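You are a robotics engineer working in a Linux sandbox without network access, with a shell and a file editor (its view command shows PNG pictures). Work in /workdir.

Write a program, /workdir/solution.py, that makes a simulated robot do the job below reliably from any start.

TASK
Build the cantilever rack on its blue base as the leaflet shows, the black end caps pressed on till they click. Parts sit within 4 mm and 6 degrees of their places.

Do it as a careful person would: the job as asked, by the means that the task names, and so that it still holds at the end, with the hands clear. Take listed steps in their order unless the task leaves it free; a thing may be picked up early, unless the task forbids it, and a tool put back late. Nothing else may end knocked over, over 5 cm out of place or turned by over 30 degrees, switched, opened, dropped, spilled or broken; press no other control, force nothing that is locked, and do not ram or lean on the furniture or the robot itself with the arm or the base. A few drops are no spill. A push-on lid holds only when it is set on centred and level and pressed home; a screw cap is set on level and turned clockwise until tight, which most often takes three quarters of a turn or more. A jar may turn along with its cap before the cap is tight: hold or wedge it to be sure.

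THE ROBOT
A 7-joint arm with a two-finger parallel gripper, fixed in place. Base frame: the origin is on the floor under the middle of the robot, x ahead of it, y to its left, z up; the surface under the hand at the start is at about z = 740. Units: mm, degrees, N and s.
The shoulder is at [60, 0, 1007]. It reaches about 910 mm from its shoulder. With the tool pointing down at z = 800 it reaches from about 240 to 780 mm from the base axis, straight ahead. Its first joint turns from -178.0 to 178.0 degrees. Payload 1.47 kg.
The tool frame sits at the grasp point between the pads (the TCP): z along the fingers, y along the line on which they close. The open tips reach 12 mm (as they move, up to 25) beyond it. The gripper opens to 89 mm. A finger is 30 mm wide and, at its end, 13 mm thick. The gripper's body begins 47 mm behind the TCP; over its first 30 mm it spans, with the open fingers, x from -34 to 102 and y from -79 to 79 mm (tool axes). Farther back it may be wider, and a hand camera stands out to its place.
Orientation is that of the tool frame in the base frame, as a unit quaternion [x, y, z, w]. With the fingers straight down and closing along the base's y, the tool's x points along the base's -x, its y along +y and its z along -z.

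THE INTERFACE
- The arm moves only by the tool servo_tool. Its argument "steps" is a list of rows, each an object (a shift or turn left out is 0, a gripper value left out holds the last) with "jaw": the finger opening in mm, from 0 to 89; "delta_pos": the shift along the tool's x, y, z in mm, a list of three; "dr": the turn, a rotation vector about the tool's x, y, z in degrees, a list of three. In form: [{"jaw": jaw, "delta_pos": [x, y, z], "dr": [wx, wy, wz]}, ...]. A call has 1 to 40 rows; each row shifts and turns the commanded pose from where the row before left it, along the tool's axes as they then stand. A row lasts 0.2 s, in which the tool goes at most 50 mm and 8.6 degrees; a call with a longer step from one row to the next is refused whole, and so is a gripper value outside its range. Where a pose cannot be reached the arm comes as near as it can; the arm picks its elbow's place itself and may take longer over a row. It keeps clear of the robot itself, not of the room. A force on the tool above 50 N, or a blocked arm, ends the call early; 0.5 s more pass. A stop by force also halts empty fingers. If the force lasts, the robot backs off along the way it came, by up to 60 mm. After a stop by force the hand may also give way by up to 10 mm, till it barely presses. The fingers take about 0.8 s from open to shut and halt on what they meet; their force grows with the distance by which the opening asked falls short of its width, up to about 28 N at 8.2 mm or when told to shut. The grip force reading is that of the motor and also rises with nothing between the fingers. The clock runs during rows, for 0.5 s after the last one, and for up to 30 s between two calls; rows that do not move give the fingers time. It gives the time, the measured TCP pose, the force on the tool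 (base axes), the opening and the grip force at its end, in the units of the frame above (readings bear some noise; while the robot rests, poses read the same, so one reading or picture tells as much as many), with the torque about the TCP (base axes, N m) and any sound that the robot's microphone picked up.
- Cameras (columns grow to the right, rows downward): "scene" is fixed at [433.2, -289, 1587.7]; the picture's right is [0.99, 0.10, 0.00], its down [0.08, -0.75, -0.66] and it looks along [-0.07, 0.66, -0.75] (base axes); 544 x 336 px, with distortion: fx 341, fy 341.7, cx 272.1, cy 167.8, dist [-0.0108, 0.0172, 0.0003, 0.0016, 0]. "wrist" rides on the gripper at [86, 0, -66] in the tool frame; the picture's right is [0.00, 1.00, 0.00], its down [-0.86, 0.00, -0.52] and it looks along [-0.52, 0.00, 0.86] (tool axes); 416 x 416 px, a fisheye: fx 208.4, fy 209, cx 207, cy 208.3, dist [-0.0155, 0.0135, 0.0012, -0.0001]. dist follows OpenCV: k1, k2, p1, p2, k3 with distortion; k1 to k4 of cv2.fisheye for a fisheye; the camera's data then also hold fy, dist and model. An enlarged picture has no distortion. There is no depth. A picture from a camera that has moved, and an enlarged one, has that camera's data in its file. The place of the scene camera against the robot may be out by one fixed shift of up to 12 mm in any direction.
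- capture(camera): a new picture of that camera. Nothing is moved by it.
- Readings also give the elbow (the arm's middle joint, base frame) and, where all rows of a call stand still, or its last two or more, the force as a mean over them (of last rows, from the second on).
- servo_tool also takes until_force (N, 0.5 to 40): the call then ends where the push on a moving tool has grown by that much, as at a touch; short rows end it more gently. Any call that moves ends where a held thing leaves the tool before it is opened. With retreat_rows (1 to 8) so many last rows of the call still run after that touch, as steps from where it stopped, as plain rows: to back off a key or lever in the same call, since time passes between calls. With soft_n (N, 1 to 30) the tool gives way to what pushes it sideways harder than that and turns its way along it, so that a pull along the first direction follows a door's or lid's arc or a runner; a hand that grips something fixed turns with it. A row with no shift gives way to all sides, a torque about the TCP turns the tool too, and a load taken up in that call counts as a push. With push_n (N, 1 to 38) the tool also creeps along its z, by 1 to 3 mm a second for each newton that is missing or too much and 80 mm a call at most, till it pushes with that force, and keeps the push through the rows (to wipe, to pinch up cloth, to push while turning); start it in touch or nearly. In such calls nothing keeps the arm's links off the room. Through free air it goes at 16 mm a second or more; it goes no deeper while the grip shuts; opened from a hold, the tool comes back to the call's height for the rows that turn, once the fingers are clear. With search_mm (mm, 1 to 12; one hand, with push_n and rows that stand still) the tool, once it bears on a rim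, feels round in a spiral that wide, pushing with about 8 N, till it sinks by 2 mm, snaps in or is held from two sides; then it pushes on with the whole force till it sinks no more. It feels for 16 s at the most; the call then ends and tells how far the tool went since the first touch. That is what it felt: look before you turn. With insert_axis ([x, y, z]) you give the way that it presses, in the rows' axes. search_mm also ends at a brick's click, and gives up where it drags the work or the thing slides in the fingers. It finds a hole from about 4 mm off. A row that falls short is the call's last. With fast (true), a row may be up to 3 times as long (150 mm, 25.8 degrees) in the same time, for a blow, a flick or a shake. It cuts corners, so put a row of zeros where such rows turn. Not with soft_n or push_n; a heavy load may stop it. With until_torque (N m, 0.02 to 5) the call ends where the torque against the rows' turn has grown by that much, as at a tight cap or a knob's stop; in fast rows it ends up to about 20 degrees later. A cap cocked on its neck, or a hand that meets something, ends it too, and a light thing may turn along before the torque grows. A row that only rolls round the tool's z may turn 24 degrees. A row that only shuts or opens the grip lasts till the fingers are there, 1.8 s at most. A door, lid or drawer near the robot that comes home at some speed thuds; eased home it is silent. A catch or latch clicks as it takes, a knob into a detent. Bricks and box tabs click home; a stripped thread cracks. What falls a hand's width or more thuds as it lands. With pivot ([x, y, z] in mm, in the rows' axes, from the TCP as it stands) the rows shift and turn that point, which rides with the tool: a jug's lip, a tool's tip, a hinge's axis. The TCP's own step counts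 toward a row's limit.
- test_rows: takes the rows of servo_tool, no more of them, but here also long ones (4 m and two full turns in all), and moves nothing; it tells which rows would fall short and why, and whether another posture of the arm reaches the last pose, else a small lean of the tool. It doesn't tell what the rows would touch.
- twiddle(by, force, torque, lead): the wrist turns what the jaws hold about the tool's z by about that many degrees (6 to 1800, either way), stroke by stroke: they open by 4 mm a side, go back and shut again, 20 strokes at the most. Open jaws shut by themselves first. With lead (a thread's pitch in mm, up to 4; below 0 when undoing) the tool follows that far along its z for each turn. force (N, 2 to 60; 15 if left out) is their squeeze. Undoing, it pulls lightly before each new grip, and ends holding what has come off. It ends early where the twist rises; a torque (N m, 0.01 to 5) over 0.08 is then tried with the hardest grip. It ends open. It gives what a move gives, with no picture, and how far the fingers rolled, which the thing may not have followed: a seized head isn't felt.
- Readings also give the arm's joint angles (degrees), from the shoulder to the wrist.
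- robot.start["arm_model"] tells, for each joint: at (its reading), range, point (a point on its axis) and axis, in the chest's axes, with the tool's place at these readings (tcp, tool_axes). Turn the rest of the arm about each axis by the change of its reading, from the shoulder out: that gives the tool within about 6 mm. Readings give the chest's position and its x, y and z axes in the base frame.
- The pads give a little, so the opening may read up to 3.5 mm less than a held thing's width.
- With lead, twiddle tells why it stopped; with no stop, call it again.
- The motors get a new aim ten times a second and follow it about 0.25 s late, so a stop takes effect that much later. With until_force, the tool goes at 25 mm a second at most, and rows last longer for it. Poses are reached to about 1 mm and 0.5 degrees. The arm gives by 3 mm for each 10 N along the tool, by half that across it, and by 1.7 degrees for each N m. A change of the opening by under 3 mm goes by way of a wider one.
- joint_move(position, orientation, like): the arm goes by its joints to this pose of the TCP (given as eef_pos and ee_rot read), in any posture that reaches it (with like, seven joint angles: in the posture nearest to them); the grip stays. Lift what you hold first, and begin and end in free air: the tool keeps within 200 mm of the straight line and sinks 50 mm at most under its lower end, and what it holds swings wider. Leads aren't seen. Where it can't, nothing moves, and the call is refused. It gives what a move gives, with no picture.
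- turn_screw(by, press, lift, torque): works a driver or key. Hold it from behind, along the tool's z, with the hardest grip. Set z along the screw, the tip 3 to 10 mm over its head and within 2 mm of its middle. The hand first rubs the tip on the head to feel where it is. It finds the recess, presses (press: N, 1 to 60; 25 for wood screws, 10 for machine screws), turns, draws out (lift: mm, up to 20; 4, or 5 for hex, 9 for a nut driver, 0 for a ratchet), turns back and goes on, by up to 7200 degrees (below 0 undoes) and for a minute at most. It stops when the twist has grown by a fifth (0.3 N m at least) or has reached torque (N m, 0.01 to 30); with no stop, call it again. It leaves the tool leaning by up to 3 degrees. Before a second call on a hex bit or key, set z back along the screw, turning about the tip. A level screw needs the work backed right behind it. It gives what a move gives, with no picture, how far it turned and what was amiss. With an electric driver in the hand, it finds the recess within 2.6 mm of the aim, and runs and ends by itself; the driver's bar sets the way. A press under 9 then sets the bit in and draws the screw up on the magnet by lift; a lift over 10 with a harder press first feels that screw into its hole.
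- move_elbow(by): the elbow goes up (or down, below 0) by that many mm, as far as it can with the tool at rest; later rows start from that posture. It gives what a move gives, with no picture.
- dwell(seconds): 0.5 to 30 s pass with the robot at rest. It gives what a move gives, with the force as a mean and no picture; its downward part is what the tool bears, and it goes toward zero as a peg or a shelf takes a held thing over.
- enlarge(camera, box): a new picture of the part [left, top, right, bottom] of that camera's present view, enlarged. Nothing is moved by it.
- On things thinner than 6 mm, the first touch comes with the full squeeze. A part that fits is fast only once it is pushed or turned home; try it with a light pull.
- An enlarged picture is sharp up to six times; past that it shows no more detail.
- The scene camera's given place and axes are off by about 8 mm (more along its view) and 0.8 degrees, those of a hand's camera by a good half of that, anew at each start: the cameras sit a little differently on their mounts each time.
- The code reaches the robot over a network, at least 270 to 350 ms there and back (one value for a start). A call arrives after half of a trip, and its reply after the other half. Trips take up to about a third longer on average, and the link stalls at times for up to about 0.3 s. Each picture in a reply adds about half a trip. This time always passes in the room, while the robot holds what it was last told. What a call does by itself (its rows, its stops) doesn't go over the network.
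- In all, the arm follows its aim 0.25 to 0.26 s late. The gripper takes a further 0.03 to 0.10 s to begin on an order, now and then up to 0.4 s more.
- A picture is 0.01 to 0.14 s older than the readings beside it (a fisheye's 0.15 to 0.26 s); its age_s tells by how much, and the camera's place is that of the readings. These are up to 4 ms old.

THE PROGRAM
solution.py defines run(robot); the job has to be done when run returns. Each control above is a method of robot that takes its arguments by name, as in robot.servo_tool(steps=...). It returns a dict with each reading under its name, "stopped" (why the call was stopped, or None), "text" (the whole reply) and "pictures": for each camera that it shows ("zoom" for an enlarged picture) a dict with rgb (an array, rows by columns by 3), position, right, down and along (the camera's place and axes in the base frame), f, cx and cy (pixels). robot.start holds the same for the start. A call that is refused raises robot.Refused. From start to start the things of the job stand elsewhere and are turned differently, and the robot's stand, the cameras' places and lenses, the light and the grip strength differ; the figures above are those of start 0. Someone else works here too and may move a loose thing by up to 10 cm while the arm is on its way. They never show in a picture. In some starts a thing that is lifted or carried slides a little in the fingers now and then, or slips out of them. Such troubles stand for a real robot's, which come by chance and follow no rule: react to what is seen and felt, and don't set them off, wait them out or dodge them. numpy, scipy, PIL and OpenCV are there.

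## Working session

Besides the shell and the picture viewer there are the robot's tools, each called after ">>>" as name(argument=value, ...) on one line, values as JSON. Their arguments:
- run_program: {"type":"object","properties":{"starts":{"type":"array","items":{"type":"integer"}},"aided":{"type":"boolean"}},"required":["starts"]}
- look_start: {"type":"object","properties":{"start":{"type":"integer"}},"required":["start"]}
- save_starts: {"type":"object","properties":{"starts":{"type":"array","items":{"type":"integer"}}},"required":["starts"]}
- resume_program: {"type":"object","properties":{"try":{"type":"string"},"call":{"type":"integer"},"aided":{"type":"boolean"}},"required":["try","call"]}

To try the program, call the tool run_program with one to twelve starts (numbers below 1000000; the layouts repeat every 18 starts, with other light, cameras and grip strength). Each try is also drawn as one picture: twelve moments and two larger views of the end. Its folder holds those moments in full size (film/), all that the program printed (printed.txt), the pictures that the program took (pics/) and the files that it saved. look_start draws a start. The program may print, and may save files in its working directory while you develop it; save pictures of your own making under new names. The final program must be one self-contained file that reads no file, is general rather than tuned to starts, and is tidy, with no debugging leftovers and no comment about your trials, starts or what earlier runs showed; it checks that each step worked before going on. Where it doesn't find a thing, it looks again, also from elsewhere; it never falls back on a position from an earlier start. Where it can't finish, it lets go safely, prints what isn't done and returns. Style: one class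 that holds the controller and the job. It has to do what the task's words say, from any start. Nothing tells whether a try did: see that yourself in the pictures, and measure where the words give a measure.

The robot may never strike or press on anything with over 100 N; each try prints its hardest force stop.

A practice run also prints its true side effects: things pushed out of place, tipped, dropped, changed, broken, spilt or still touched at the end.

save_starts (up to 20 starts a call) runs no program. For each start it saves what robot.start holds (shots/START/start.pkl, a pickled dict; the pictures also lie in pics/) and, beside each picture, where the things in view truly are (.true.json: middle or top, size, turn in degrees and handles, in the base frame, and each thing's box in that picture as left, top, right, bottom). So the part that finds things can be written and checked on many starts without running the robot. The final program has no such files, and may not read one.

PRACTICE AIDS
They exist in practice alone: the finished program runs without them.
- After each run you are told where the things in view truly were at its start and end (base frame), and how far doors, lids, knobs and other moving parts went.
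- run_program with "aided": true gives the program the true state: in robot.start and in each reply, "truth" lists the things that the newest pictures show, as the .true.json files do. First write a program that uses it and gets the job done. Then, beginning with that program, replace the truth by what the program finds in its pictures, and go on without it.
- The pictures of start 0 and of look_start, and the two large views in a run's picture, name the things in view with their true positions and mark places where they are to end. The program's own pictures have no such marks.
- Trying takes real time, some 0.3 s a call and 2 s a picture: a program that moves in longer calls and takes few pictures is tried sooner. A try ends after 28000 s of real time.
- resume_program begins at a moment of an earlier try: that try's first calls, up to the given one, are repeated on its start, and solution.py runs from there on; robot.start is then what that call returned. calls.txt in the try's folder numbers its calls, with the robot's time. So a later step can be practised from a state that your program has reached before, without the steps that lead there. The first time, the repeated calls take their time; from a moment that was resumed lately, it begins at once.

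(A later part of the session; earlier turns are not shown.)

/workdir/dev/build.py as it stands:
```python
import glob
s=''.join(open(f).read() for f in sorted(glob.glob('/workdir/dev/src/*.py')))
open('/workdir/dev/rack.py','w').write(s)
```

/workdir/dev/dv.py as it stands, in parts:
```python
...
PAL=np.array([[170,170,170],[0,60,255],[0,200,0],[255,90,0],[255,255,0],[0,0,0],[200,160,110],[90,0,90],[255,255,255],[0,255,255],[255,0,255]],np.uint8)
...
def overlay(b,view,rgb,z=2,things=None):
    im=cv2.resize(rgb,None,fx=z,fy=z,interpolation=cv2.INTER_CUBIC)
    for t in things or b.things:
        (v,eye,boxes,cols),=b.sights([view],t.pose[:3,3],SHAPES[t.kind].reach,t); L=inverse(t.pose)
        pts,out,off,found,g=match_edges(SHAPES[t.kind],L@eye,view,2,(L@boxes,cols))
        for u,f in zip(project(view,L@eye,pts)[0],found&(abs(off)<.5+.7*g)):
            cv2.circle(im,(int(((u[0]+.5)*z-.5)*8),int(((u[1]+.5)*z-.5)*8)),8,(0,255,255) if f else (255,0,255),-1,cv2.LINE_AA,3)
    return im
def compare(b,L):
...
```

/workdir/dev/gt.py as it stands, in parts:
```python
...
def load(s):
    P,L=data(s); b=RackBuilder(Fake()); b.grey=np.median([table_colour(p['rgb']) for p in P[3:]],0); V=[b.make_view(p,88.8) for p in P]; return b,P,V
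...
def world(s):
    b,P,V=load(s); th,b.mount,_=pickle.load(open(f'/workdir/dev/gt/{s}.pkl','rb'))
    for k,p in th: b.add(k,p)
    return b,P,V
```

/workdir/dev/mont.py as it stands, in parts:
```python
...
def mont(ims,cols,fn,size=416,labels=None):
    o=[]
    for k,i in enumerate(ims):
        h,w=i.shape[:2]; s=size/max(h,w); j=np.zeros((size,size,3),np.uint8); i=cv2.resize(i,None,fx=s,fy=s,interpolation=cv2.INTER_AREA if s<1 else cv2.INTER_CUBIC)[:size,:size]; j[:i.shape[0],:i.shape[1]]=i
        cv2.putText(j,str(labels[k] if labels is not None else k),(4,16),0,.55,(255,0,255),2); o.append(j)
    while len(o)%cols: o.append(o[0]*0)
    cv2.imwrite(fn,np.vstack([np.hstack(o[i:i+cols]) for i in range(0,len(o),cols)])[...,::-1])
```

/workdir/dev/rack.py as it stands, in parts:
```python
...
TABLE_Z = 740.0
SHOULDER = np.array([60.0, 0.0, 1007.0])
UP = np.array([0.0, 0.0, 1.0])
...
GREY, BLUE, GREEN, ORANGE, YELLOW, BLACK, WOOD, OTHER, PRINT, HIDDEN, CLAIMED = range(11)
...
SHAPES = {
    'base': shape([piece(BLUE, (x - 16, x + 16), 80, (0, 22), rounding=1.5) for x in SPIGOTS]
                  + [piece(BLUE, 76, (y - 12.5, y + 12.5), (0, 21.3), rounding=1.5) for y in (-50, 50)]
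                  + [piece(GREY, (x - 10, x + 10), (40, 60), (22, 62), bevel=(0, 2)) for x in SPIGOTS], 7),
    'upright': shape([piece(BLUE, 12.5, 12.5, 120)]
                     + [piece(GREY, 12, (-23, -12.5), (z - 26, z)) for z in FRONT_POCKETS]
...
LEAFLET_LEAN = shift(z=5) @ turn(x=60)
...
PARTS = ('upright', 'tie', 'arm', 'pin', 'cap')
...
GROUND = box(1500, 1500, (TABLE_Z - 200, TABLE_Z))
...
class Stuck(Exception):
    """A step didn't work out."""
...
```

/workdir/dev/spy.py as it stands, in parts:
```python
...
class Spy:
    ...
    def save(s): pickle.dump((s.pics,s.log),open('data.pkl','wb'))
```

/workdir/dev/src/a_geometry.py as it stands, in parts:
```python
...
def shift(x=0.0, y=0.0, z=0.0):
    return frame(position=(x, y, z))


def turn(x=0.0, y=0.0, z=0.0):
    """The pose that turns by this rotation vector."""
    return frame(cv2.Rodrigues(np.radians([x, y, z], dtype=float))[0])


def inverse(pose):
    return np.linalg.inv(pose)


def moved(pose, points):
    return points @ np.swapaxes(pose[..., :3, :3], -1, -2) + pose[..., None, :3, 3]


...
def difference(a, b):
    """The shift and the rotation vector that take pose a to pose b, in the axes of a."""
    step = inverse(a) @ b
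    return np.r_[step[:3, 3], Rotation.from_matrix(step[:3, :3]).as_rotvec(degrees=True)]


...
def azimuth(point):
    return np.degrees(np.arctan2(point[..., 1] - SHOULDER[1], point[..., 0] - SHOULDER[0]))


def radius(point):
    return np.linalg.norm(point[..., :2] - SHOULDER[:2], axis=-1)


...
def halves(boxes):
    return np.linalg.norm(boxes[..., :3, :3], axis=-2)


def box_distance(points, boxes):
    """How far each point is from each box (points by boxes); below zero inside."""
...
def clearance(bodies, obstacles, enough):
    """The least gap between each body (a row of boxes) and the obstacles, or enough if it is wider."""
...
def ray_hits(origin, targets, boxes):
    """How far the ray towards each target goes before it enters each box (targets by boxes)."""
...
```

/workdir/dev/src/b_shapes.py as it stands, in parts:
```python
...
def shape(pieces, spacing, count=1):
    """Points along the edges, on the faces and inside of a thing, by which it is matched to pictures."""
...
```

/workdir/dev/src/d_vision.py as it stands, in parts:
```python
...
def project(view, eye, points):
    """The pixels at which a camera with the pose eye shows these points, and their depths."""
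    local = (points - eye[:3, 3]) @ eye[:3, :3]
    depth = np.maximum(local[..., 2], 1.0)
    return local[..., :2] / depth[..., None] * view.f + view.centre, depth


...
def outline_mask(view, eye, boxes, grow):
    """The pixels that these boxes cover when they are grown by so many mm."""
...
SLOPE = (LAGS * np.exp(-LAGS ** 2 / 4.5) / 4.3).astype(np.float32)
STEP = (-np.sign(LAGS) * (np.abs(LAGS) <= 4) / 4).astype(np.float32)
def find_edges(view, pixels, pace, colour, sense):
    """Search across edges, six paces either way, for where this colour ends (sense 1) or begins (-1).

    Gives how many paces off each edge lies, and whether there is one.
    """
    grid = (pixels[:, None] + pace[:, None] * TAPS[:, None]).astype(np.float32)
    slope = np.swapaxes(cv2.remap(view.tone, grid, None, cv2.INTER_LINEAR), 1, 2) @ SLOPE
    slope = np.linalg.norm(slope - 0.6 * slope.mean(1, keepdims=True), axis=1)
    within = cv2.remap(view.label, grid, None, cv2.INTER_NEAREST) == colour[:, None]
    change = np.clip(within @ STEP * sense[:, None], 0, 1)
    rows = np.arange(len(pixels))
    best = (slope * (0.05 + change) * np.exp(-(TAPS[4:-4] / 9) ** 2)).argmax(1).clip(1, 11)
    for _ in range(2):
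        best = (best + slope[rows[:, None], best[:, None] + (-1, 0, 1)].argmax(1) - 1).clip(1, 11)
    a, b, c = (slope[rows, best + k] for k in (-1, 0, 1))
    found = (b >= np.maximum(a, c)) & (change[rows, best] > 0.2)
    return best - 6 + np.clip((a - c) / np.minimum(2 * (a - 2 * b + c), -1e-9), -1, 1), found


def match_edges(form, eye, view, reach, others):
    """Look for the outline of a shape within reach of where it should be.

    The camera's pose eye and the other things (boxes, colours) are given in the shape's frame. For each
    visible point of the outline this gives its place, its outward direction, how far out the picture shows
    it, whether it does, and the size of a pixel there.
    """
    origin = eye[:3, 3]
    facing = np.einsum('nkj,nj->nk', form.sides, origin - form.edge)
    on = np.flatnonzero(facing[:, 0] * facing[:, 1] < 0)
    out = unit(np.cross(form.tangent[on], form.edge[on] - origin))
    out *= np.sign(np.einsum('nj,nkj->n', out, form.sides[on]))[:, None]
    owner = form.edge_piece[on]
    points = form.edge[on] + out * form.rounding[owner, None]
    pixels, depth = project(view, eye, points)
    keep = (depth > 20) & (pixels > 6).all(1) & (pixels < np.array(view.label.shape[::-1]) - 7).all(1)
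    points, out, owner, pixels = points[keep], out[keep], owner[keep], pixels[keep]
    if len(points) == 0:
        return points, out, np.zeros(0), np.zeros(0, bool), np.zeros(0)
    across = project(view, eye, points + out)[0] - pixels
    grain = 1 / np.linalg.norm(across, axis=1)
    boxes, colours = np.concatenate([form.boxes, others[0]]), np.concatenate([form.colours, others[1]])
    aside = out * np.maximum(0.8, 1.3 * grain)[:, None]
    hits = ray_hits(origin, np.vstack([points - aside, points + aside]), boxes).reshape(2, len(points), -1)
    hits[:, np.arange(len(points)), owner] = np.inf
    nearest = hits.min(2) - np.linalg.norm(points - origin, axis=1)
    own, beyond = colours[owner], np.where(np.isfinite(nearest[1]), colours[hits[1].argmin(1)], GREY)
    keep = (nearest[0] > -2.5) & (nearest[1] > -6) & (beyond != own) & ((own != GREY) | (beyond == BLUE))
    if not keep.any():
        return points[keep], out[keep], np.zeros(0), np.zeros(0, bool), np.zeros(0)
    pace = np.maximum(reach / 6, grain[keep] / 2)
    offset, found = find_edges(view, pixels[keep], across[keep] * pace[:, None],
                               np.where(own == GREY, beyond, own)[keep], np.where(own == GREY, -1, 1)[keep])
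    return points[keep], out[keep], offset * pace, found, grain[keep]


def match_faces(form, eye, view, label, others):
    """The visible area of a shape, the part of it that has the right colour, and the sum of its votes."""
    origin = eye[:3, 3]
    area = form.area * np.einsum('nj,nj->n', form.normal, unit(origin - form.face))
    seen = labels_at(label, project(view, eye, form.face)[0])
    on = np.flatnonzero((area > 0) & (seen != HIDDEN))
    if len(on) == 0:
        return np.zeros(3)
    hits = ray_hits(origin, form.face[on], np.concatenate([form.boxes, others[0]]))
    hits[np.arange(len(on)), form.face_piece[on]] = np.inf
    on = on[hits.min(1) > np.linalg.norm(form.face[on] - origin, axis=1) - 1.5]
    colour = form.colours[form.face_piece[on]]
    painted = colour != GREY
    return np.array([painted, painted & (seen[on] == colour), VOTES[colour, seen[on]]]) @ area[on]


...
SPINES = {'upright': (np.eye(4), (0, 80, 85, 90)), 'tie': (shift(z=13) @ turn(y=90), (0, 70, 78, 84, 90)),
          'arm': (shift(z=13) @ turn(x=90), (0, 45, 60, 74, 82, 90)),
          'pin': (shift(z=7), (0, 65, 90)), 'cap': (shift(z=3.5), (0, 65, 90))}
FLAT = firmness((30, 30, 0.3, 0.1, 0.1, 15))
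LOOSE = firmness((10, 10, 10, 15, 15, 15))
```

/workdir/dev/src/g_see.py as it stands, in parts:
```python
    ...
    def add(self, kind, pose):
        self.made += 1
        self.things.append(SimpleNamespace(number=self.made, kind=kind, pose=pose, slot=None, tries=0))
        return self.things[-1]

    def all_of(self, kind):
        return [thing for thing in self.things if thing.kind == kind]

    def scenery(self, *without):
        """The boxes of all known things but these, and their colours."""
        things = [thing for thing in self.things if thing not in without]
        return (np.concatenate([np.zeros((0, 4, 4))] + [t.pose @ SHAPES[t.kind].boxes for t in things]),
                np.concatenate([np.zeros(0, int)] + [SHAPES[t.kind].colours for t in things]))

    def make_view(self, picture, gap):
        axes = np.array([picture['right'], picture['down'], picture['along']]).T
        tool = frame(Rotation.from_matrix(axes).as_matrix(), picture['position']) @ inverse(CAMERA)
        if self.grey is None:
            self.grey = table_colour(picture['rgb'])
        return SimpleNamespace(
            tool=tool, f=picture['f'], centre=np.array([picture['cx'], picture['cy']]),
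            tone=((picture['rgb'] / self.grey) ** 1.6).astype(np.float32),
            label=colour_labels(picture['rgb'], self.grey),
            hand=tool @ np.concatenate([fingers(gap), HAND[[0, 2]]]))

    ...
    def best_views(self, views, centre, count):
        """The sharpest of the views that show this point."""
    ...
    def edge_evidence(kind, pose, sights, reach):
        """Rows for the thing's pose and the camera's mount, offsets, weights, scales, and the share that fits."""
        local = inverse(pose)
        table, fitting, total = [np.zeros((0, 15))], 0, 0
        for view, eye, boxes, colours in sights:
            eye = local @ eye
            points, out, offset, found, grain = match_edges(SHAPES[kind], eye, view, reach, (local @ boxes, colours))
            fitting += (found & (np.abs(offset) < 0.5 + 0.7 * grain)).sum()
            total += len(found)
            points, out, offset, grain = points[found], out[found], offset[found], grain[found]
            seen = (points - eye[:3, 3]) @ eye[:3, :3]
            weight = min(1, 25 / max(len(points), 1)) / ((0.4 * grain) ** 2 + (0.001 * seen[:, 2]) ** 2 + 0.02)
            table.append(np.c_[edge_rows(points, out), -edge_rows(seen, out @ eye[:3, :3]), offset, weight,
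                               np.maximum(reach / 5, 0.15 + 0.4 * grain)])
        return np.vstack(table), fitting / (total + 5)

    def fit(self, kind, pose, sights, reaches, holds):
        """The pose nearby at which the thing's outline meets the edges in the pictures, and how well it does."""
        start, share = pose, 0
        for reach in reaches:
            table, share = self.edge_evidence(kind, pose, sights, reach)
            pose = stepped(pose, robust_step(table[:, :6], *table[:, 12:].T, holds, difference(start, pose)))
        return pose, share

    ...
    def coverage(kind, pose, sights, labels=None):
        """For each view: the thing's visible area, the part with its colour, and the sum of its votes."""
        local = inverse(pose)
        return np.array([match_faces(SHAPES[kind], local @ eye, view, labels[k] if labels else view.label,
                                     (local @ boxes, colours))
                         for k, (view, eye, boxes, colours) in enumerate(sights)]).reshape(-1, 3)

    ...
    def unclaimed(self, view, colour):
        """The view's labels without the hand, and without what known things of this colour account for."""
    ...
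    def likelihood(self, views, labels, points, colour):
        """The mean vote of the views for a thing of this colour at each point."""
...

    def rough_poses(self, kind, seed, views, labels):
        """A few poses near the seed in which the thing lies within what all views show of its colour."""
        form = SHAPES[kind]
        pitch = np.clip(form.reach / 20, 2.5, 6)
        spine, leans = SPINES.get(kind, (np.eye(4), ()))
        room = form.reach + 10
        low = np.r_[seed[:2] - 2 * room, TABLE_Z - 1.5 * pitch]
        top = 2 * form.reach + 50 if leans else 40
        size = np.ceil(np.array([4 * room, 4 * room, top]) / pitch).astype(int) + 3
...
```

View /tmp/a.png

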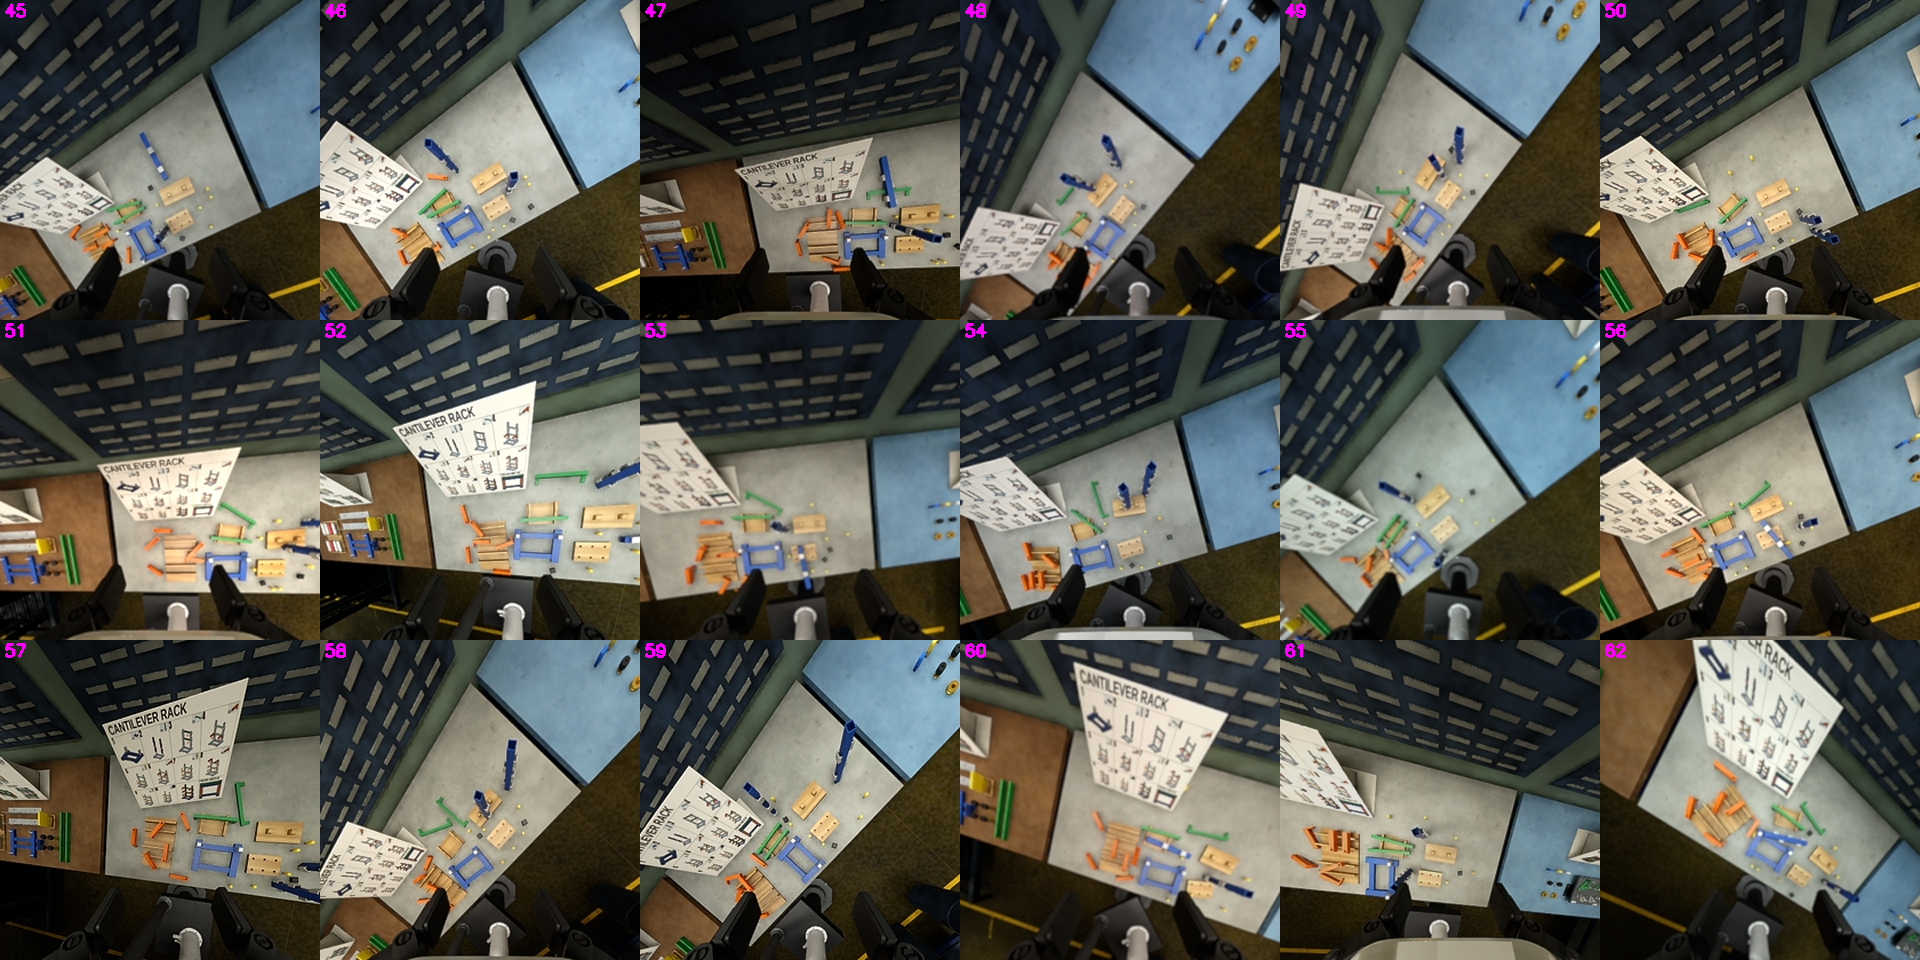

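```bash
cd /workdir/dev; python3 - <<'E'
s=open('src/g_see.py').read()
a=s.index('    def rough_poses'); 
s=s[:a]+'''    def sweep(self, volume, samples, weights, headings):
        """The few poses flat on the table at which weighted samples meet the most in a volume over its cells."""
        padded = np.pad(np.moveaxis(volume, 2, 0), ((0, 0), (60, 60), (60, 60))).astype(np.float32)
        rows, columns = self.table.within.shape
        scores = np.zeros((len(headings), rows, columns), np.float32)
        for score, heading in zip(scores, headings):
            for (i, j, k), weight in zip(np.rint(moved(turn(z=heading), samples) / CELL).astype(int), weights):
                score += np.float32(weight) * padded[k, 60 + i:60 + i + rows, 60 + j:60 + j + columns]
        scores *= self.table.within
        poses = []
        while len(poses) < 3 and scores.max() > 0:
            k, i, j = np.unravel_index(scores.argmax(), scores.shape)
            poses.append(shift(*self.table.cells[i, j]) @ turn(z=headings[k]))
            scores[np.abs(headings - headings[k]) < 20, max(i - 3, 0):i + 4, max(j - 3, 0):j + 4] = 0
        return poses

    def find_leaflet(self, views):
        """The leaflet stands where all views agree on its print."""
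        points = self.table.cells[:, :, None] + UP * CELL * np.arange(44)[:, None]
        total, squares, count = np.zeros((3, *points.shape[:3]))
        for view in views:
            light = np.log(view.tone.mean(2) + 0.05)
            ink = cv2.GaussianBlur(light, (0, 0), view.f / 130) - cv2.GaussianBlur(light, (0, 0), view.f / 40)
            ink = np.tanh(12 * ink) * (cv2.blur(np.float32(view.label == GREY), (9, 9)) > 0.3)
            ink[outline_mask(view, view.tool @ self.mount, view.hand, 6)] = 0
            pixels = project(view, view.tool @ self.mount, points)[0].reshape(len(points), -1, 2).astype(np.float32)
            seen = cv2.remap(ink, pixels, None, cv2.INTER_LINEAR).reshape(total.shape)
            total, squares, count = total + seen, squares + seen ** 2, count + (seen != 0)
        face = SHAPES['leaflet'].face[SHAPES['leaflet'].normal[:, 2] > 0.5]
        face = moved(LEAFLET_LEAN, face[face[:, 1] > 25])
        headings = np.arange(-75, 75, 1.5) + np.median(azimuth(self.table.cells[self.table.within])) - 90
        poses = self.sweep((total ** 2 - squares) / np.maximum(count, 3), face, np.ones(len(face)), headings)
        self.things = [thing for thing in self.things if thing.kind != 'leaflet']
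        if poses:
            self.add('leaflet', poses[0] @ LEAFLET_LEAN)

    def find_flat(self, views, kind):
        """Look for the base or for a holder."""
        form = SHAPES[kind]
        labels = [self.unclaimed(view, form.colours[0]) for view in views]
        top = CELL * np.round(2 * form.boxes[0, 2, 3] / CELL - 0.3)
        spread = np.arange(-160, 161, 7.0)
        samples = np.array(list(product(spread, spread, [form.boxes[0, 2, 3]])))
        outside = box_distance(samples, form.boxes).min(1)
        inner, ring = outside < 0, (outside > 4) & (outside < 14)
        volume = self.likelihood(views, labels, self.table.cells + top * UP, form.colours[0])[..., None]
        weights = inner / inner.sum() - 0.6 * ring / ring.sum()
        poses = self.sweep(volume, samples[inner | ring] * (1, 1, 0), weights[inner | ring], np.arange(0, 180, 4))
        self.choose(kind, [pose @ turn(z=half) for pose in poses for half in (0, 180)], views, labels)

    def choose(self, kind, poses, views, labels):
        """Fit the thing from each of these poses, and add it at the best one if the views bear that out."""
        form = SHAPES[kind]
        solid = np.concatenate([self.scenery()[0], GROUND[None]])
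        first = np.clip(form.reach / 6, 4, 10)
        best, best_score = None, 0
        for pose in poses:
            near = self.best_views(views, pose[:3, 3], 6)
            sights = self.sights(near, pose[:3, 3], form.reach + 20)
            pose, share = self.fit(kind, pose, sights, (first, first, first / 2, 3, 2),
                                   LOOSE if kind in PARTS else FLAT)
            area, right, gain = self.coverage(kind, pose, sights, [labels[views.index(view)] for view in near]).T
            sunk = clearance((pose @ form.boxes)[None], solid, 0)[0]
            score = gain.sum() * (0.1 + share) * 0.95 ** -min(sunk + 2, 0)
            good = (right > 0.4 * area) & (right > 0.03 * form.area.sum())
            DEBUG(kind, pose[:3, 3], round(share, 2), good.sum(), round(gain.sum() / (area.sum() + 1), 2), round(sunk, 1), int(score))
            if score > best_score and share > 0.35 and good.sum() >= 2 and gain.sum() > 0.3 * area.sum() and sunk > -8:
                best, best_score = pose, score
        return best is not None and self.add(kind, best)

    def rough_poses(self, kind, seed, views, labels):
        """A few poses near the seed in which the part lies within what all views show of its colour."""
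        form = SHAPES[kind]
        pitch = np.clip(form.reach / 20, 2.5, 6)
        spine, leans = SPINES[kind]
        room = form.reach + 10
        low = np.r_[seed[:2] - 2 * room, TABLE_Z - 1.5 * pitch]
        size = np.ceil(np.array([4 * room, 4 * room, 2 * form.reach + 50]) / pitch).astype(int) + 3
        grid = low + pitch * np.moveaxis(np.indices(size), 0, -1)
        volume = np.full(size, -1.0)
        for layer in range(2, size[2] - 1):
            span = slice(1, -1) if layer * pitch < 110 else slice(size[0] // 2 - 12, size[0] // 2 + 12)
            volume[span, span, layer] = self.likelihood(views, labels, grid[span, span, layer], form.colours[0])
        inside = moved(inverse(spine) @ form.boxes[0], np.random.default_rng(0).uniform(-0.9, 0.9, (60, 3)))
        turns = [turn(z=yaw) @ turn(y=lean) for lean in leans
                 for yaw in np.arange(0, 360 if 0 < lean < 90 else 180, np.clip(500 / form.reach, 5, 20))
                 if lean or yaw < 1]
        anchors = np.argwhere(volume > 0.35)
        anchors = anchors[np.linalg.norm(low[:2] + pitch * anchors[:, :2] - seed[:2], axis=1) < room]
        if len(anchors) == 0:
            return []
        anchors = anchors[::len(anchors) // 3000 + 1]
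        scores = np.zeros((len(turns), len(anchors)))
        for k, rotation in enumerate(turns):
            cells = anchors[:, None] + np.rint(moved(rotation, inside) / pitch).astype(int)
            scores[k] = volume[cells[..., 0], cells[..., 1], cells[..., 2].clip(0, size[2] - 1)].mean(1)
        poses = []
        axes = np.array(turns)[:, :3, 2]
        while len(poses) < 4 and scores.max() > 0.15:
            k, a = np.unravel_index(scores.argmax(), scores.shape)
            poses.append(shift(*low + pitch * anchors[a]) @ turns[k])
            alike = np.abs(axes @ axes[k]) > np.cos(2 * pitch / form.reach + 0.05)
            scores[np.ix_(alike, np.linalg.norm(anchors - anchors[a], axis=1) < 3.5)] = 0
        return [pose @ turn(x=flip) @ turn(z=roll) @ inverse(spine) for pose in poses for flip in (0, 180)
                for roll in range(0, {'pin': 1, 'cap': 90}.get(kind, 360), 30)]

    def recognise(self, kind, seed, views):
        """Try to account for what is seen at the seed as a part of this kind."""
        form = SHAPES[kind]
        views = self.best_views(views, seed, 6)
        labels = [self.unclaimed(view, form.colours[0]) for view in views]
        poses = self.rough_poses(kind, seed, views, labels)
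        if not poses:
            return False
        sights = self.sights(views[:4], seed, 2 * form.reach)
        sunk = clearance(np.array(poses)[:, None] @ form.boxes, np.concatenate([self.scenery()[0], GROUND[None]]), 0)
        gains = [self.coverage(kind, pose, sights, labels)[:, 2].sum() * 0.97 ** -min(depth + 4, 0)
                 for pose, depth in zip(poses, sunk)]
        return self.choose(kind, [poses[k] for k in np.argsort(gains)[::-1][:8]], views, labels)

    def find(self, views, kind):
        """Look in these views for the parts of this kind that aren't known yet; gives the spots that stay unclear."""
        form = SHAPES[kind]
        spot = np.sort(halves(form.boxes[0]))[1]
        points = self.table.cells[:, :, None] + UP * np.arange(6, 60, 8)[:, None]
        untried, unclear, odds = self.table.within.copy(), [], None
        while len(unclear) < 6 and len(self.all_of(kind)) < form.count:
            if odds is None:
                labels = [self.unclaimed(view, form.colours[0]) for view in views]
                odds = np.zeros(points.shape[:3])
                odds[untried] = np.maximum(self.likelihood(views, labels, points[untried], form.colours[0]), 0)
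                odds = cv2.GaussianBlur(odds, (0, 0), spot / 10)
            best = np.unravel_index((odds * untried[..., None]).argmax(), odds.shape)
            if odds[best] < 0.1 or not untried[best[:2]]:
                break
            if self.recognise(kind, points[best], views):
                odds = None
            else:
                untried &= np.linalg.norm(points[:, :, 0, :2] - points[best][:2], axis=2) > 2 * spot + 10
                unclear.append(points[best])
        return unclear

    def map_table(self, views):
        """Find the grey work table among its neighbours, as a grid of cells that are on it."""
        steps = np.arange(-1200, 1201, CELL)
        cells = np.stack(np.meshgrid(steps + SHOULDER[0], steps, [TABLE_Z], indexing='ij'), -1)[:, :, 0]
        labels = [self.unclaimed(view, GREY) for view in views]
        bare = ((self.likelihood(views, labels, cells, GREY) > 0.12) & (radius(cells) < 1150)).astype(np.uint8)
        bare[(np.abs(cells[..., :2] - (15, 48)) < (155, 172)).all(2)] = 0
        _, regions, stats, _ = cv2.connectedComponentsWithStats(cv2.morphologyEx(bare, cv2.MORPH_OPEN, np.ones((4, 4))))
        if len(stats) < 2:
            raise Stuck('the table is not in sight')
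        largest = regions == 1 + stats[1:, cv2.CC_STAT_AREA].argmax()
        top = cv2.fillConvexPoly(np.zeros_like(bare), cv2.convexHull(cv2.findNonZero(largest.astype(np.uint8))), 1)
        within = cv2.dilate(top, np.ones((7, 7)))
        j, i, columns, rows = cv2.boundingRect(within)
        crop = np.s_[i:i + rows, j:j + columns]
        self.table = SimpleNamespace(cells=cells[crop], within=within[crop] > 0,
                                     inset=CELL * cv2.distanceTransform(top, cv2.DIST_L2, 5)[crop])

'''
s=s.replace("return SimpleNamespace(\n            tool=tool,","self.made += 1\n        return SimpleNamespace(\n            number=self.made, tool=tool,")
s=s.replace("points, out, offset, found, grain = match_edges(","points, out, offset, found, grain, clear = match_edges(")
s=s.replace("""            fitting += (found & (np.abs(offset) < 0.5 + 0.7 * grain)).sum()
            total += len(found)
            points, out, offset, grain = points[found], out[found], offset[found], grain[found]""","""            fitting += clear @ (found & (np.abs(offset) < 0.5 + 0.7 * grain))
            total += clear.sum()
            points, out, offset, grain, clear = (array[found] for array in (points, out, offset, grain, clear))""")
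s=s.replace("weight = min(1, 25 / max(len(points), 1)) / (","weight = clear ** 2 * min(1, 25 / max(len(points), 1)) / (")
open('src/g_see.py','w').write(s)

s=open('src/d_vision.py').read()
s=s.replace("""    change = np.clip(within @ STEP * sense[:, None], 0, 1)
""","""    change = np.where(sense[:, None] == 0, 1, np.clip(within @ STEP * sense[:, None], 0, 1))
""")
s=s.replace('''"""Search across edges, six paces either way, for where this colour ends (sense 1) or begins (-1).
''','''"""Search across edges, six paces either way, for where a colour ends (sense 1), begins (-1) or is shaded (0).
''')
s=s.replace("""    slope = np.swapaxes(cv2.remap(view.tone, grid, None, cv2.INTER_LINEAR), 1, 2) @ SLOPE
""","""    tone = np.swapaxes(cv2.remap(view.tone, grid, None, cv2.INTER_LINEAR), 1, 2)
    slope = tone @ SLOPE
""")
s=s.replace("(change[rows, best] > 0.2)\n","(change[rows, best] > 0.2) & ((sense != 0) | (b > 0.025 * tone.mean((1, 2))))\n")
s=s.replace("""    it, whether it does, and the size of a pixel there.
""","""    it, whether it does, the size of a pixel there, and a weight that is lower where no colour changes.
""")
s=s.replace("return points, out, np.zeros(0), np.zeros(0, bool), np.zeros(0)","return points, out, np.zeros(0), np.zeros(0, bool), np.zeros(0), np.zeros(0)")
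a=s.index("    keep = (nearest[0] > -2.5)"); b=s.index("def match_faces")
s=s[:a]+'''    sense = np.where(own == GREY, -1 * (beyond == BLUE), beyond != own)
    keep = (nearest[0] > -2.5) & (nearest[1] > np.where(sense == 0, 4, -6)) & ((sense != 0) | (reach <= 4))
    if not keep.any():
        return points[keep], out[keep], np.zeros(0), np.zeros(0, bool), np.zeros(0), np.zeros(0)
    pace = np.maximum(reach / 6, grain[keep] / 2)
    offset, found = find_edges(view, pixels[keep], across[keep] * pace[:, None],
                               np.where(own == GREY, beyond, own)[keep], sense[keep])
    return points[keep], out[keep], offset * pace, found, grain[keep], np.where(sense[keep] == 0, 0.4, 1)


'''+s[b:]
s=s.replace("FLAT = firm","CELL = 6.0\nDEBUG = lambda *a: None\nFLAT = firm")
open('src/d_vision.py','w').write(s)
E
sed -i 's/pts,out,off,found,g=/pts,out,off,found,g,_=/' dv.py; python3 build.py
cat > t_flat.py <<'E'
from gt import *
def one(s):
    b,P,V=world(s); old=b.things; b.things=[]; b.map_table(V[:3]); t=time.time()
    b.find_leaflet(V[:3]); l0=b.things[0].pose; t1=time.time()
    b.find_leaflet(V[:13]); l1=b.things[0].pose; t2=time.time()
    b.find_flat(V[3:],'base'); ok=len(b.things)==2 and np.abs(difference(b.things[1].pose,old[0].pose)).max()<3
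    b.things=b.things[:1]+[t for t in old if 'holder' not in t.kind]
    for k in ('arm','upright','tie','pin'): b.find_flat(V[3:],k+' holder')
    c=b.table.cells[b.table.within].mean(0)
    print(s,difference(l1@inverse(LEAFLET_LEAN),l0@inverse(LEAFLET_LEAN))[[0,1,5]],ok,*compare(b,s),np.round([t1-t,t2-t1,time.time()-t2],1),flush=True)
    pickle.dump(([(x.kind,x.pose) for x in b.things],b.mount,b.grey),open(f'/workdir/dev/gt/{s}.pkl','wb'))
    return overlay(b,V[1],P[1]['rgb'],3)[30:870,180:1020]
from multiprocessing import Pool
with Pool(2) as p: ims=p.map(one,range(45,63),1)
mont(ims,6,'/tmp/a.png',330)
E
export OMP_NUM_THREADS=1 OPENBLAS_NUM_THREADS=1; time python3 t_flat.py
```

```text
multiprocessing.pool.RemoteTraceback: 
"""
Traceback (most recent call last):
  File "/workdir/dev/t_flat.py", line 4, in one
    b.find_leaflet(V[:3]); l0=b.things[0].pose; t1=time.time()
    ~~~~~~~~~~~~~~^^^^^^^
  File "/workdir/dev/rack.py", line 690, in find_leaflet
    poses = self.sweep((total ** 2 - squares) / np.maximum(count, 3), face, np.ones(len(face)), headings)
  File "/workdir/dev/rack.py", line 666, in sweep
    score += np.float32(weight) * padded[k, 60 + i:60 + i + rows, 60 + j:60 + j + columns]
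                                  ~~~~~~^^^^^^^^^^^^^^^^^^^^^^^^^^^^^^^^^^^^^^^^^^^^^^^^^^
IndexError: index 44 is out of bounds for axis 0 with size 44
"""

The above exception was the direct cause of the following exception:

Traceback (most recent call last):
  File "/workdir/dev/t_flat.py", line 14, in <module>
    with Pool(2) as p: ims=p.map(one,range(45,63),1)
                           ~~~~~^^^^^^^^^^^^^^^^^^^^
IndexError: index 44 is out of bounds for axis 0 with size 44

real	1m8.582s
user	1m52.798s
sys	0m15.351s
```

```bash
cd /workdir/dev; sed -i 's/np.arange(44)/np.arange(46)/' src/g_see.py; python3 build.py; export OMP_NUM_THREADS=1 OPENBLAS_NUM_THREADS=1; time python3 t_flat.py 2>&1 | tail -30
```

```text
46 [-0.  0. -0.] True {'tie holder': 1} [] [2.3 4.3 7.1]
45 [-0. -0. -0.] True {'cap': 2} [] [2.7 4.9 6.9]
47 [-0.  0.  0.] True {'cap': 2} [] [1.2 2.6 4.6]
48 [59.97  1.77 -1.5 ] True {'cap': 2} [] [1.8 3.4 5.4]
49 [11.96 -0.94  1.5 ] True {'cap': 2} [] [1.8 3.6 5.7]
50 [-29.87   2.77  -1.5 ] True {'cap': 2} [] [2.8 5.1 6.4]
51 [-23.99   0.69  -1.5 ] True {'cap': 2} [] [1.3 2.5 4.7]
52 [-5.99 -6.01  0.  ] True {} [] [1.5 2.3 4.8]
53 [-0.09  6.   -1.5 ] True {'cap': 2} [] [1.2 2.3 4.2]
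54 [-16.83  -2.2    0.  ] True {} [] [2.1 4.3 5.9]
55 [33.56  5.08 -0.  ] True {'cap': 2, 'tie holder': 1} [] [2.6 3.9 6.2]
57 [-23.81   3.03  -0.  ] True {'cap': 2} [] [1.4 1.9 4.9]
56 [12.67  4.41  0.  ] True {} [] [1.8 3.3 5.7]
58 [59.95  2.34 -1.5 ] True {} [] [1.5 2.2 4.8]
59 [0. 0. 0.] True {'tie holder': 1} [] [1.4 2.1 4.8]
61 [5.85 6.15 0.  ] True {'cap': 2, 'tie holder': 1} [] [1.5 2.4 5.3]
60 [8.47 0.53 1.5 ] True {'cap': 2, 'tie holder': 1, 'pin holder': 1} [] [2.7 4.7 7.2]
62 [12.58  4.68 -1.5 ] True {'cap': 1} [] [1.4 2.4 5.7]
real	2m42.047s
user	4m43.286s
sys	0m23.707s
```

View /tmp/a.png

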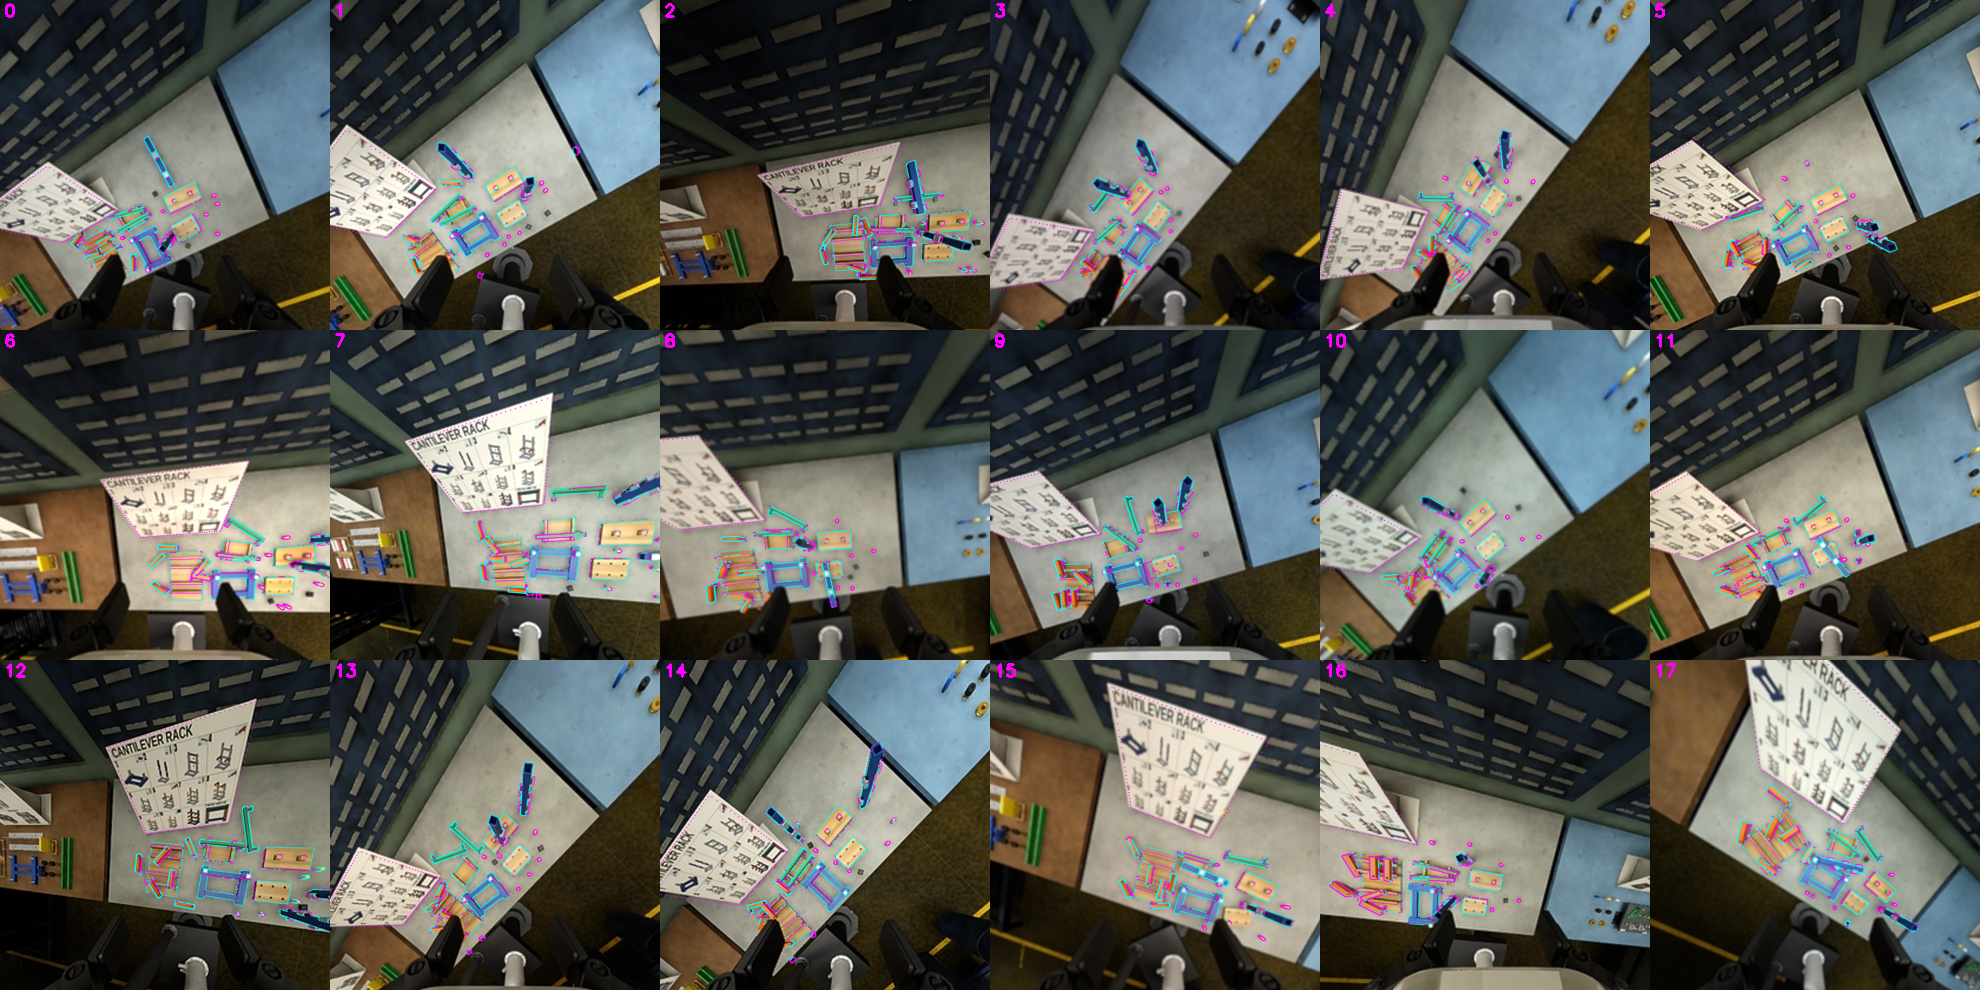

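```bash
cd /workdir/dev; cat > t_cap.py <<'E'
from gt import *
def one(s):
    b,P,V=world(s); b.things=[t for t in b.things if t.kind!='cap']; b.map_table(V[:3]); ims=[]
    for v,p in zip(V,P):
        g=p['rgb'].max(2); bg=cv2.medianBlur(g,int(v.f/7)*2+1); x=p['rgb']/b.grey
        v.label[v.label==BLACK]=GREY
        v.label[(g<.72*bg)&(np.ptp(x,axis=2)<.13)]=BLACK
    b.table.within=(b.table.inset>8)&(box_distance(b.table.cells.reshape(-1,3)+8*UP,b.scenery()[0]).min(1).reshape(b.table.inset.shape)>8)
    b.find(V[3:],'cap')
    for t in b.all_of('cap'):
        v=b.best_views(V,t.pose[:3,3],1)[0]; u=project(v,v.tool@b.mount,t.pose[:3,3])[0]; r=v.f/12
        im=overlay(b,v,P[[x.number for x in V].index(v.number)]['rgb'],4); ims.append(cv2.getRectSubPix(im,(int(8*r),)*2,tuple(4*u)))
    print(s,[(t.pose[:3,3].round().tolist(),int(np.degrees(np.arccos(t.pose[2,2])))) for t in b.all_of('cap')],flush=True)
    pickle.dump(([(x.kind,x.pose) for x in b.things],b.mount,b.grey),open(f'/workdir/dev/gt/{s}.pkl','wb'))
    return (ims+[np.zeros((9,9,3),np.uint8)]*2)[:2]
from multiprocessing import Pool
with Pool(2) as p: ims=sum(p.map(one,range(45,63),1),[])
mont(ims,12,'/tmp/a.png',150,[45+k//2 for k in range(36)])
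E
export OMP_NUM_THREADS=1 OPENBLAS_NUM_THREADS=1; time python3 t_cap.py 2>&1 | tail -30
```

```text
45 [([608.0, 336.0, 748.0], 170), ([400.0, 88.0, 752.0], 130)]
46 [([604.0, -35.0, 749.0], 4), ([515.0, 37.0, 750.0], 51)]
47 [([311.0, -729.0, 750.0], 36), ([375.0, -669.0, 749.0], 4)]
48 [([480.0, 311.0, 754.0], 121)]
49 [([62.0, 236.0, 750.0], 63), ([582.0, 295.0, 749.0], 3)]
50 [([572.0, 54.0, 751.0], 119), ([389.0, 92.0, 750.0], 149)]
51 [([293.0, -648.0, 747.0], 2), ([255.0, -467.0, 749.0], 5)]
52 [([248.0, 287.0, 749.0], 1), ([429.0, 704.0, 753.0], 69)]
53 [([438.0, -190.0, 750.0], 7), ([386.0, -153.0, 751.0], 161)]
54 [([328.0, 155.0, 749.0], 6), ([563.0, 49.0, 748.0], 15)]
55 [([754.0, 18.0, 748.0], 1), ([811.0, 295.0, 748.0], 4)]
57 [([476.0, 386.0, 754.0], 51), ([17.0, 292.0, 757.0], 124)]
56 [([519.0, 35.0, 748.0], 5), ([646.0, 100.0, 749.0], 28)]
59 [([510.0, 289.0, 749.0], 35), ([439.0, 569.0, 750.0], 21)]
58 [([617.0, 340.0, 748.0], 4), ([-354.0, 398.0, 750.0], 56)]
61 [([287.0, 247.0, 754.0], 39), ([447.0, -63.0, 750.0], 17)]
60 [([672.0, 21.0, 749.0], 3), ([629.0, 55.0, 754.0], 55)]
62 [([368.0, -36.0, 748.0], 5), ([714.0, 99.0, 749.0], 1)]
real	1m36.441s
user	2m40.846s
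sys	0m18.831s
```

View /tmp/a.png

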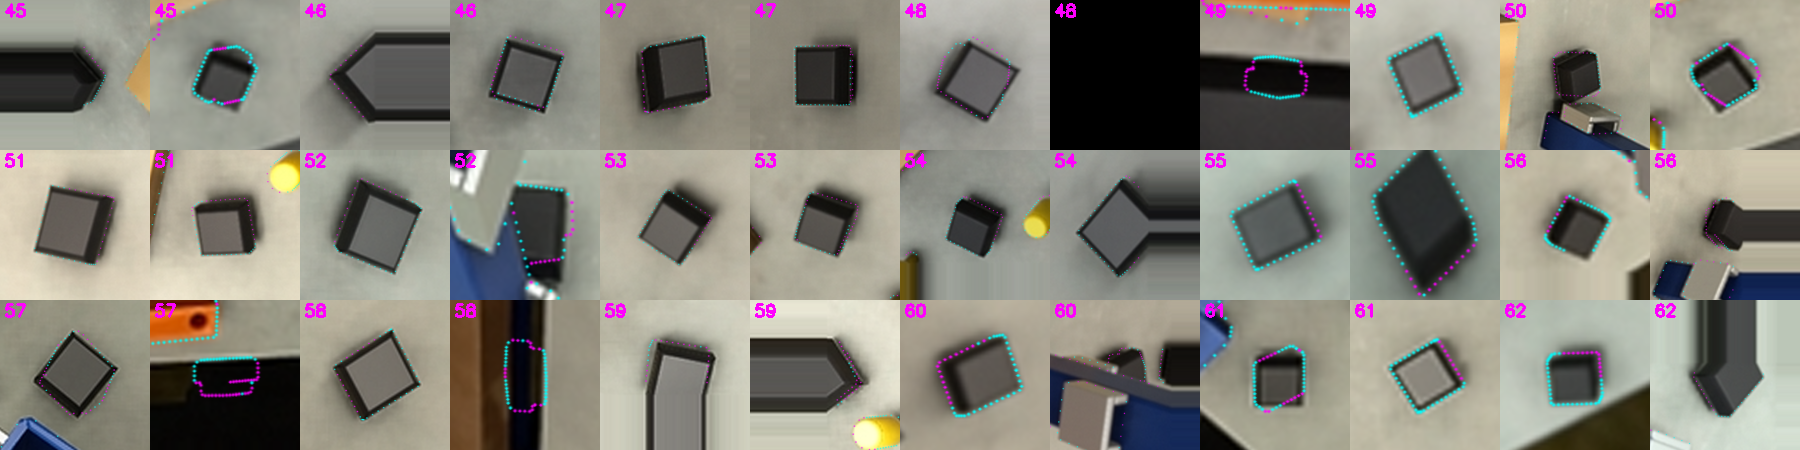

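```bash
cd /workdir/dev; cat > samp.py <<'E'
from gt import *
def level(rgb,grey):
    x=rgb[::3,::3]/grey; v=x.mean(2); m=(np.ptp(x,axis=2)<.1*v)&(v>.6)
    return np.percentile(v[m],50) if m.mean()>.08 else 1
def one(s):
    b,P,V=world(s); b.map_table(V[:3]); out=[]
    b.things=[t for t in b.things if t.kind!='cap' or b.table.inset.ravel()[np.linalg.norm(b.table.cells-t.pose[:3,3],axis=2).argmin()]>25]
    boxes,cols=b.scenery(); kinds=np.concatenate([[t.kind]*len(SHAPES[t.kind].boxes) for t in b.things])
    for k,(v,p) in enumerate(zip(V,P)):
        if k<3: continue
        eye=v.tool@b.mount; g=np.arange(1,416,2); u,w=np.meshgrid(g,g); d=np.c_[(u.ravel()-v.centre[0])/v.f,(w.ravel()-v.centre[1])/v.f,np.ones(u.size)]
        T=moved(eye,d); al=np.concatenate([boxes,v.hand@np.diag([1.2,1.2,1.2,1])]); lab=np.zeros(len(T),int)
        for i in range(0,len(T),5000):
            h=ray_hits(eye[:3,3],T[i:i+5000],al); lab[i:i+5000]=np.where(np.isfinite(h.min(1)),np.r_[np.where(cols==GREY,HIDDEN,cols),[HIDDEN]*len(v.hand)][h.argmin(1)],GREY)
        r=T-eye[:3,3]; q=eye[:3,3]+r*((740-eye[2,3])/np.minimum(r[:,2],-1e-3))[:,None]; ij=np.rint((q[:,:2]-b.table.cells[0,0,:2])/6).astype(int); n,m=b.table.inset.shape
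        on=b.table.inset[ij[:,0].clip(0,n-1),ij[:,1].clip(0,m-1)]>30
        lab[(lab==GREY)&~on]=HIDDEN; L=lab.reshape(u.shape).astype(np.uint8); e=int(v.f/450*2.2/2+1)*2+1
        ok=(cv2.erode(L,np.ones((e,e)))==cv2.dilate(L,np.ones((e,e))))&(L<7)
        img=cv2.GaussianBlur(p['rgb'].astype(np.float32),(0,0),.6)[1::2,1::2]; lv=level(p['rgb'],b.grey)
        for c in range(7):
            px=img[ok&(L==c)]
            if c==GREY: px=px[np.ptp(px/b.grey,axis=1)<.2]
            px=px[np.random.permutation(len(px))[:300]]; out.append(np.c_[px,np.tile(b.grey*lv,(len(px),1)),np.full(len(px),c),np.full(len(px),s),np.full(len(px),k)])
    return np.vstack(out)
if __name__=='__main__':
    from multiprocessing import Pool
    with Pool(2) as p: D=np.vstack(p.map(one,range(45,63),1))
    np.save('/workdir/dev/gt/colours.npy',D); print(np.bincount(D[:,6].astype(int)))
E
export OMP_NUM_THREADS=1 OPENBLAS_NUM_THREADS=1; time python3 samp.py
cat > plot.py <<'E'
from gt import *
D=np.load('gt/colours.npy'); D=D[np.random.permutation(len(D))]; c=D[:,6].astype(int); x=D[:,:3]/D[:,3:6]
def sc(a,b,ra,rb,m):
    im=np.full((600,600,3),255,np.uint8); i=((a-ra[0])/(ra[1]-ra[0])*599).astype(int).clip(0,599); j=599-((b-rb[0])/(rb[1]-rb[0])*599).astype(int).clip(0,599)
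    P=PAL.copy(); P[WOOD]=(0,150,200); P[YELLOW]=(170,170,0); im[j[m],i[m]]=P[c[m]]; im[::60]=im[:,::60]=200; return im
h,s,v=cv2.split(cv2.cvtColor((x**2.2).astype(np.float32)[None],cv2.COLOR_RGB2HSV)); h,s,v=h[0],s[0],v[0]
h2,s2,v2=[a[0] for a in cv2.split(cv2.cvtColor(x.astype(np.float32)[None],cv2.COLOR_RGB2HSV))]
w=np.isin(c,(ORANGE,WOOD,YELLOW)); clip=D[:,0]>247
mont([sc(h,s2,(0,70),(0,1),w&~clip),sc(h,v2,(0,70),(0,2),w&~clip),sc(h,s2,(0,70),(0,1),w&clip),sc(x[:,0]-x[:,1],x[:,1]-x[:,2],(-1,1),(-1,1),c>=0),sc(s2,v2,(0,1),(0,2),np.isin(c,(GREY,BLACK,BLUE,WOOD))),sc(h2,s2,(0,360),(0,1),c>=0)],3,'/tmp/a.png',600)
E
python3 plot.py
```

```text
[79285 62912 38863 47995 14049  8512 79282]
real	1m16.573s
user	2m7.754s
sys	0m14.595s
```

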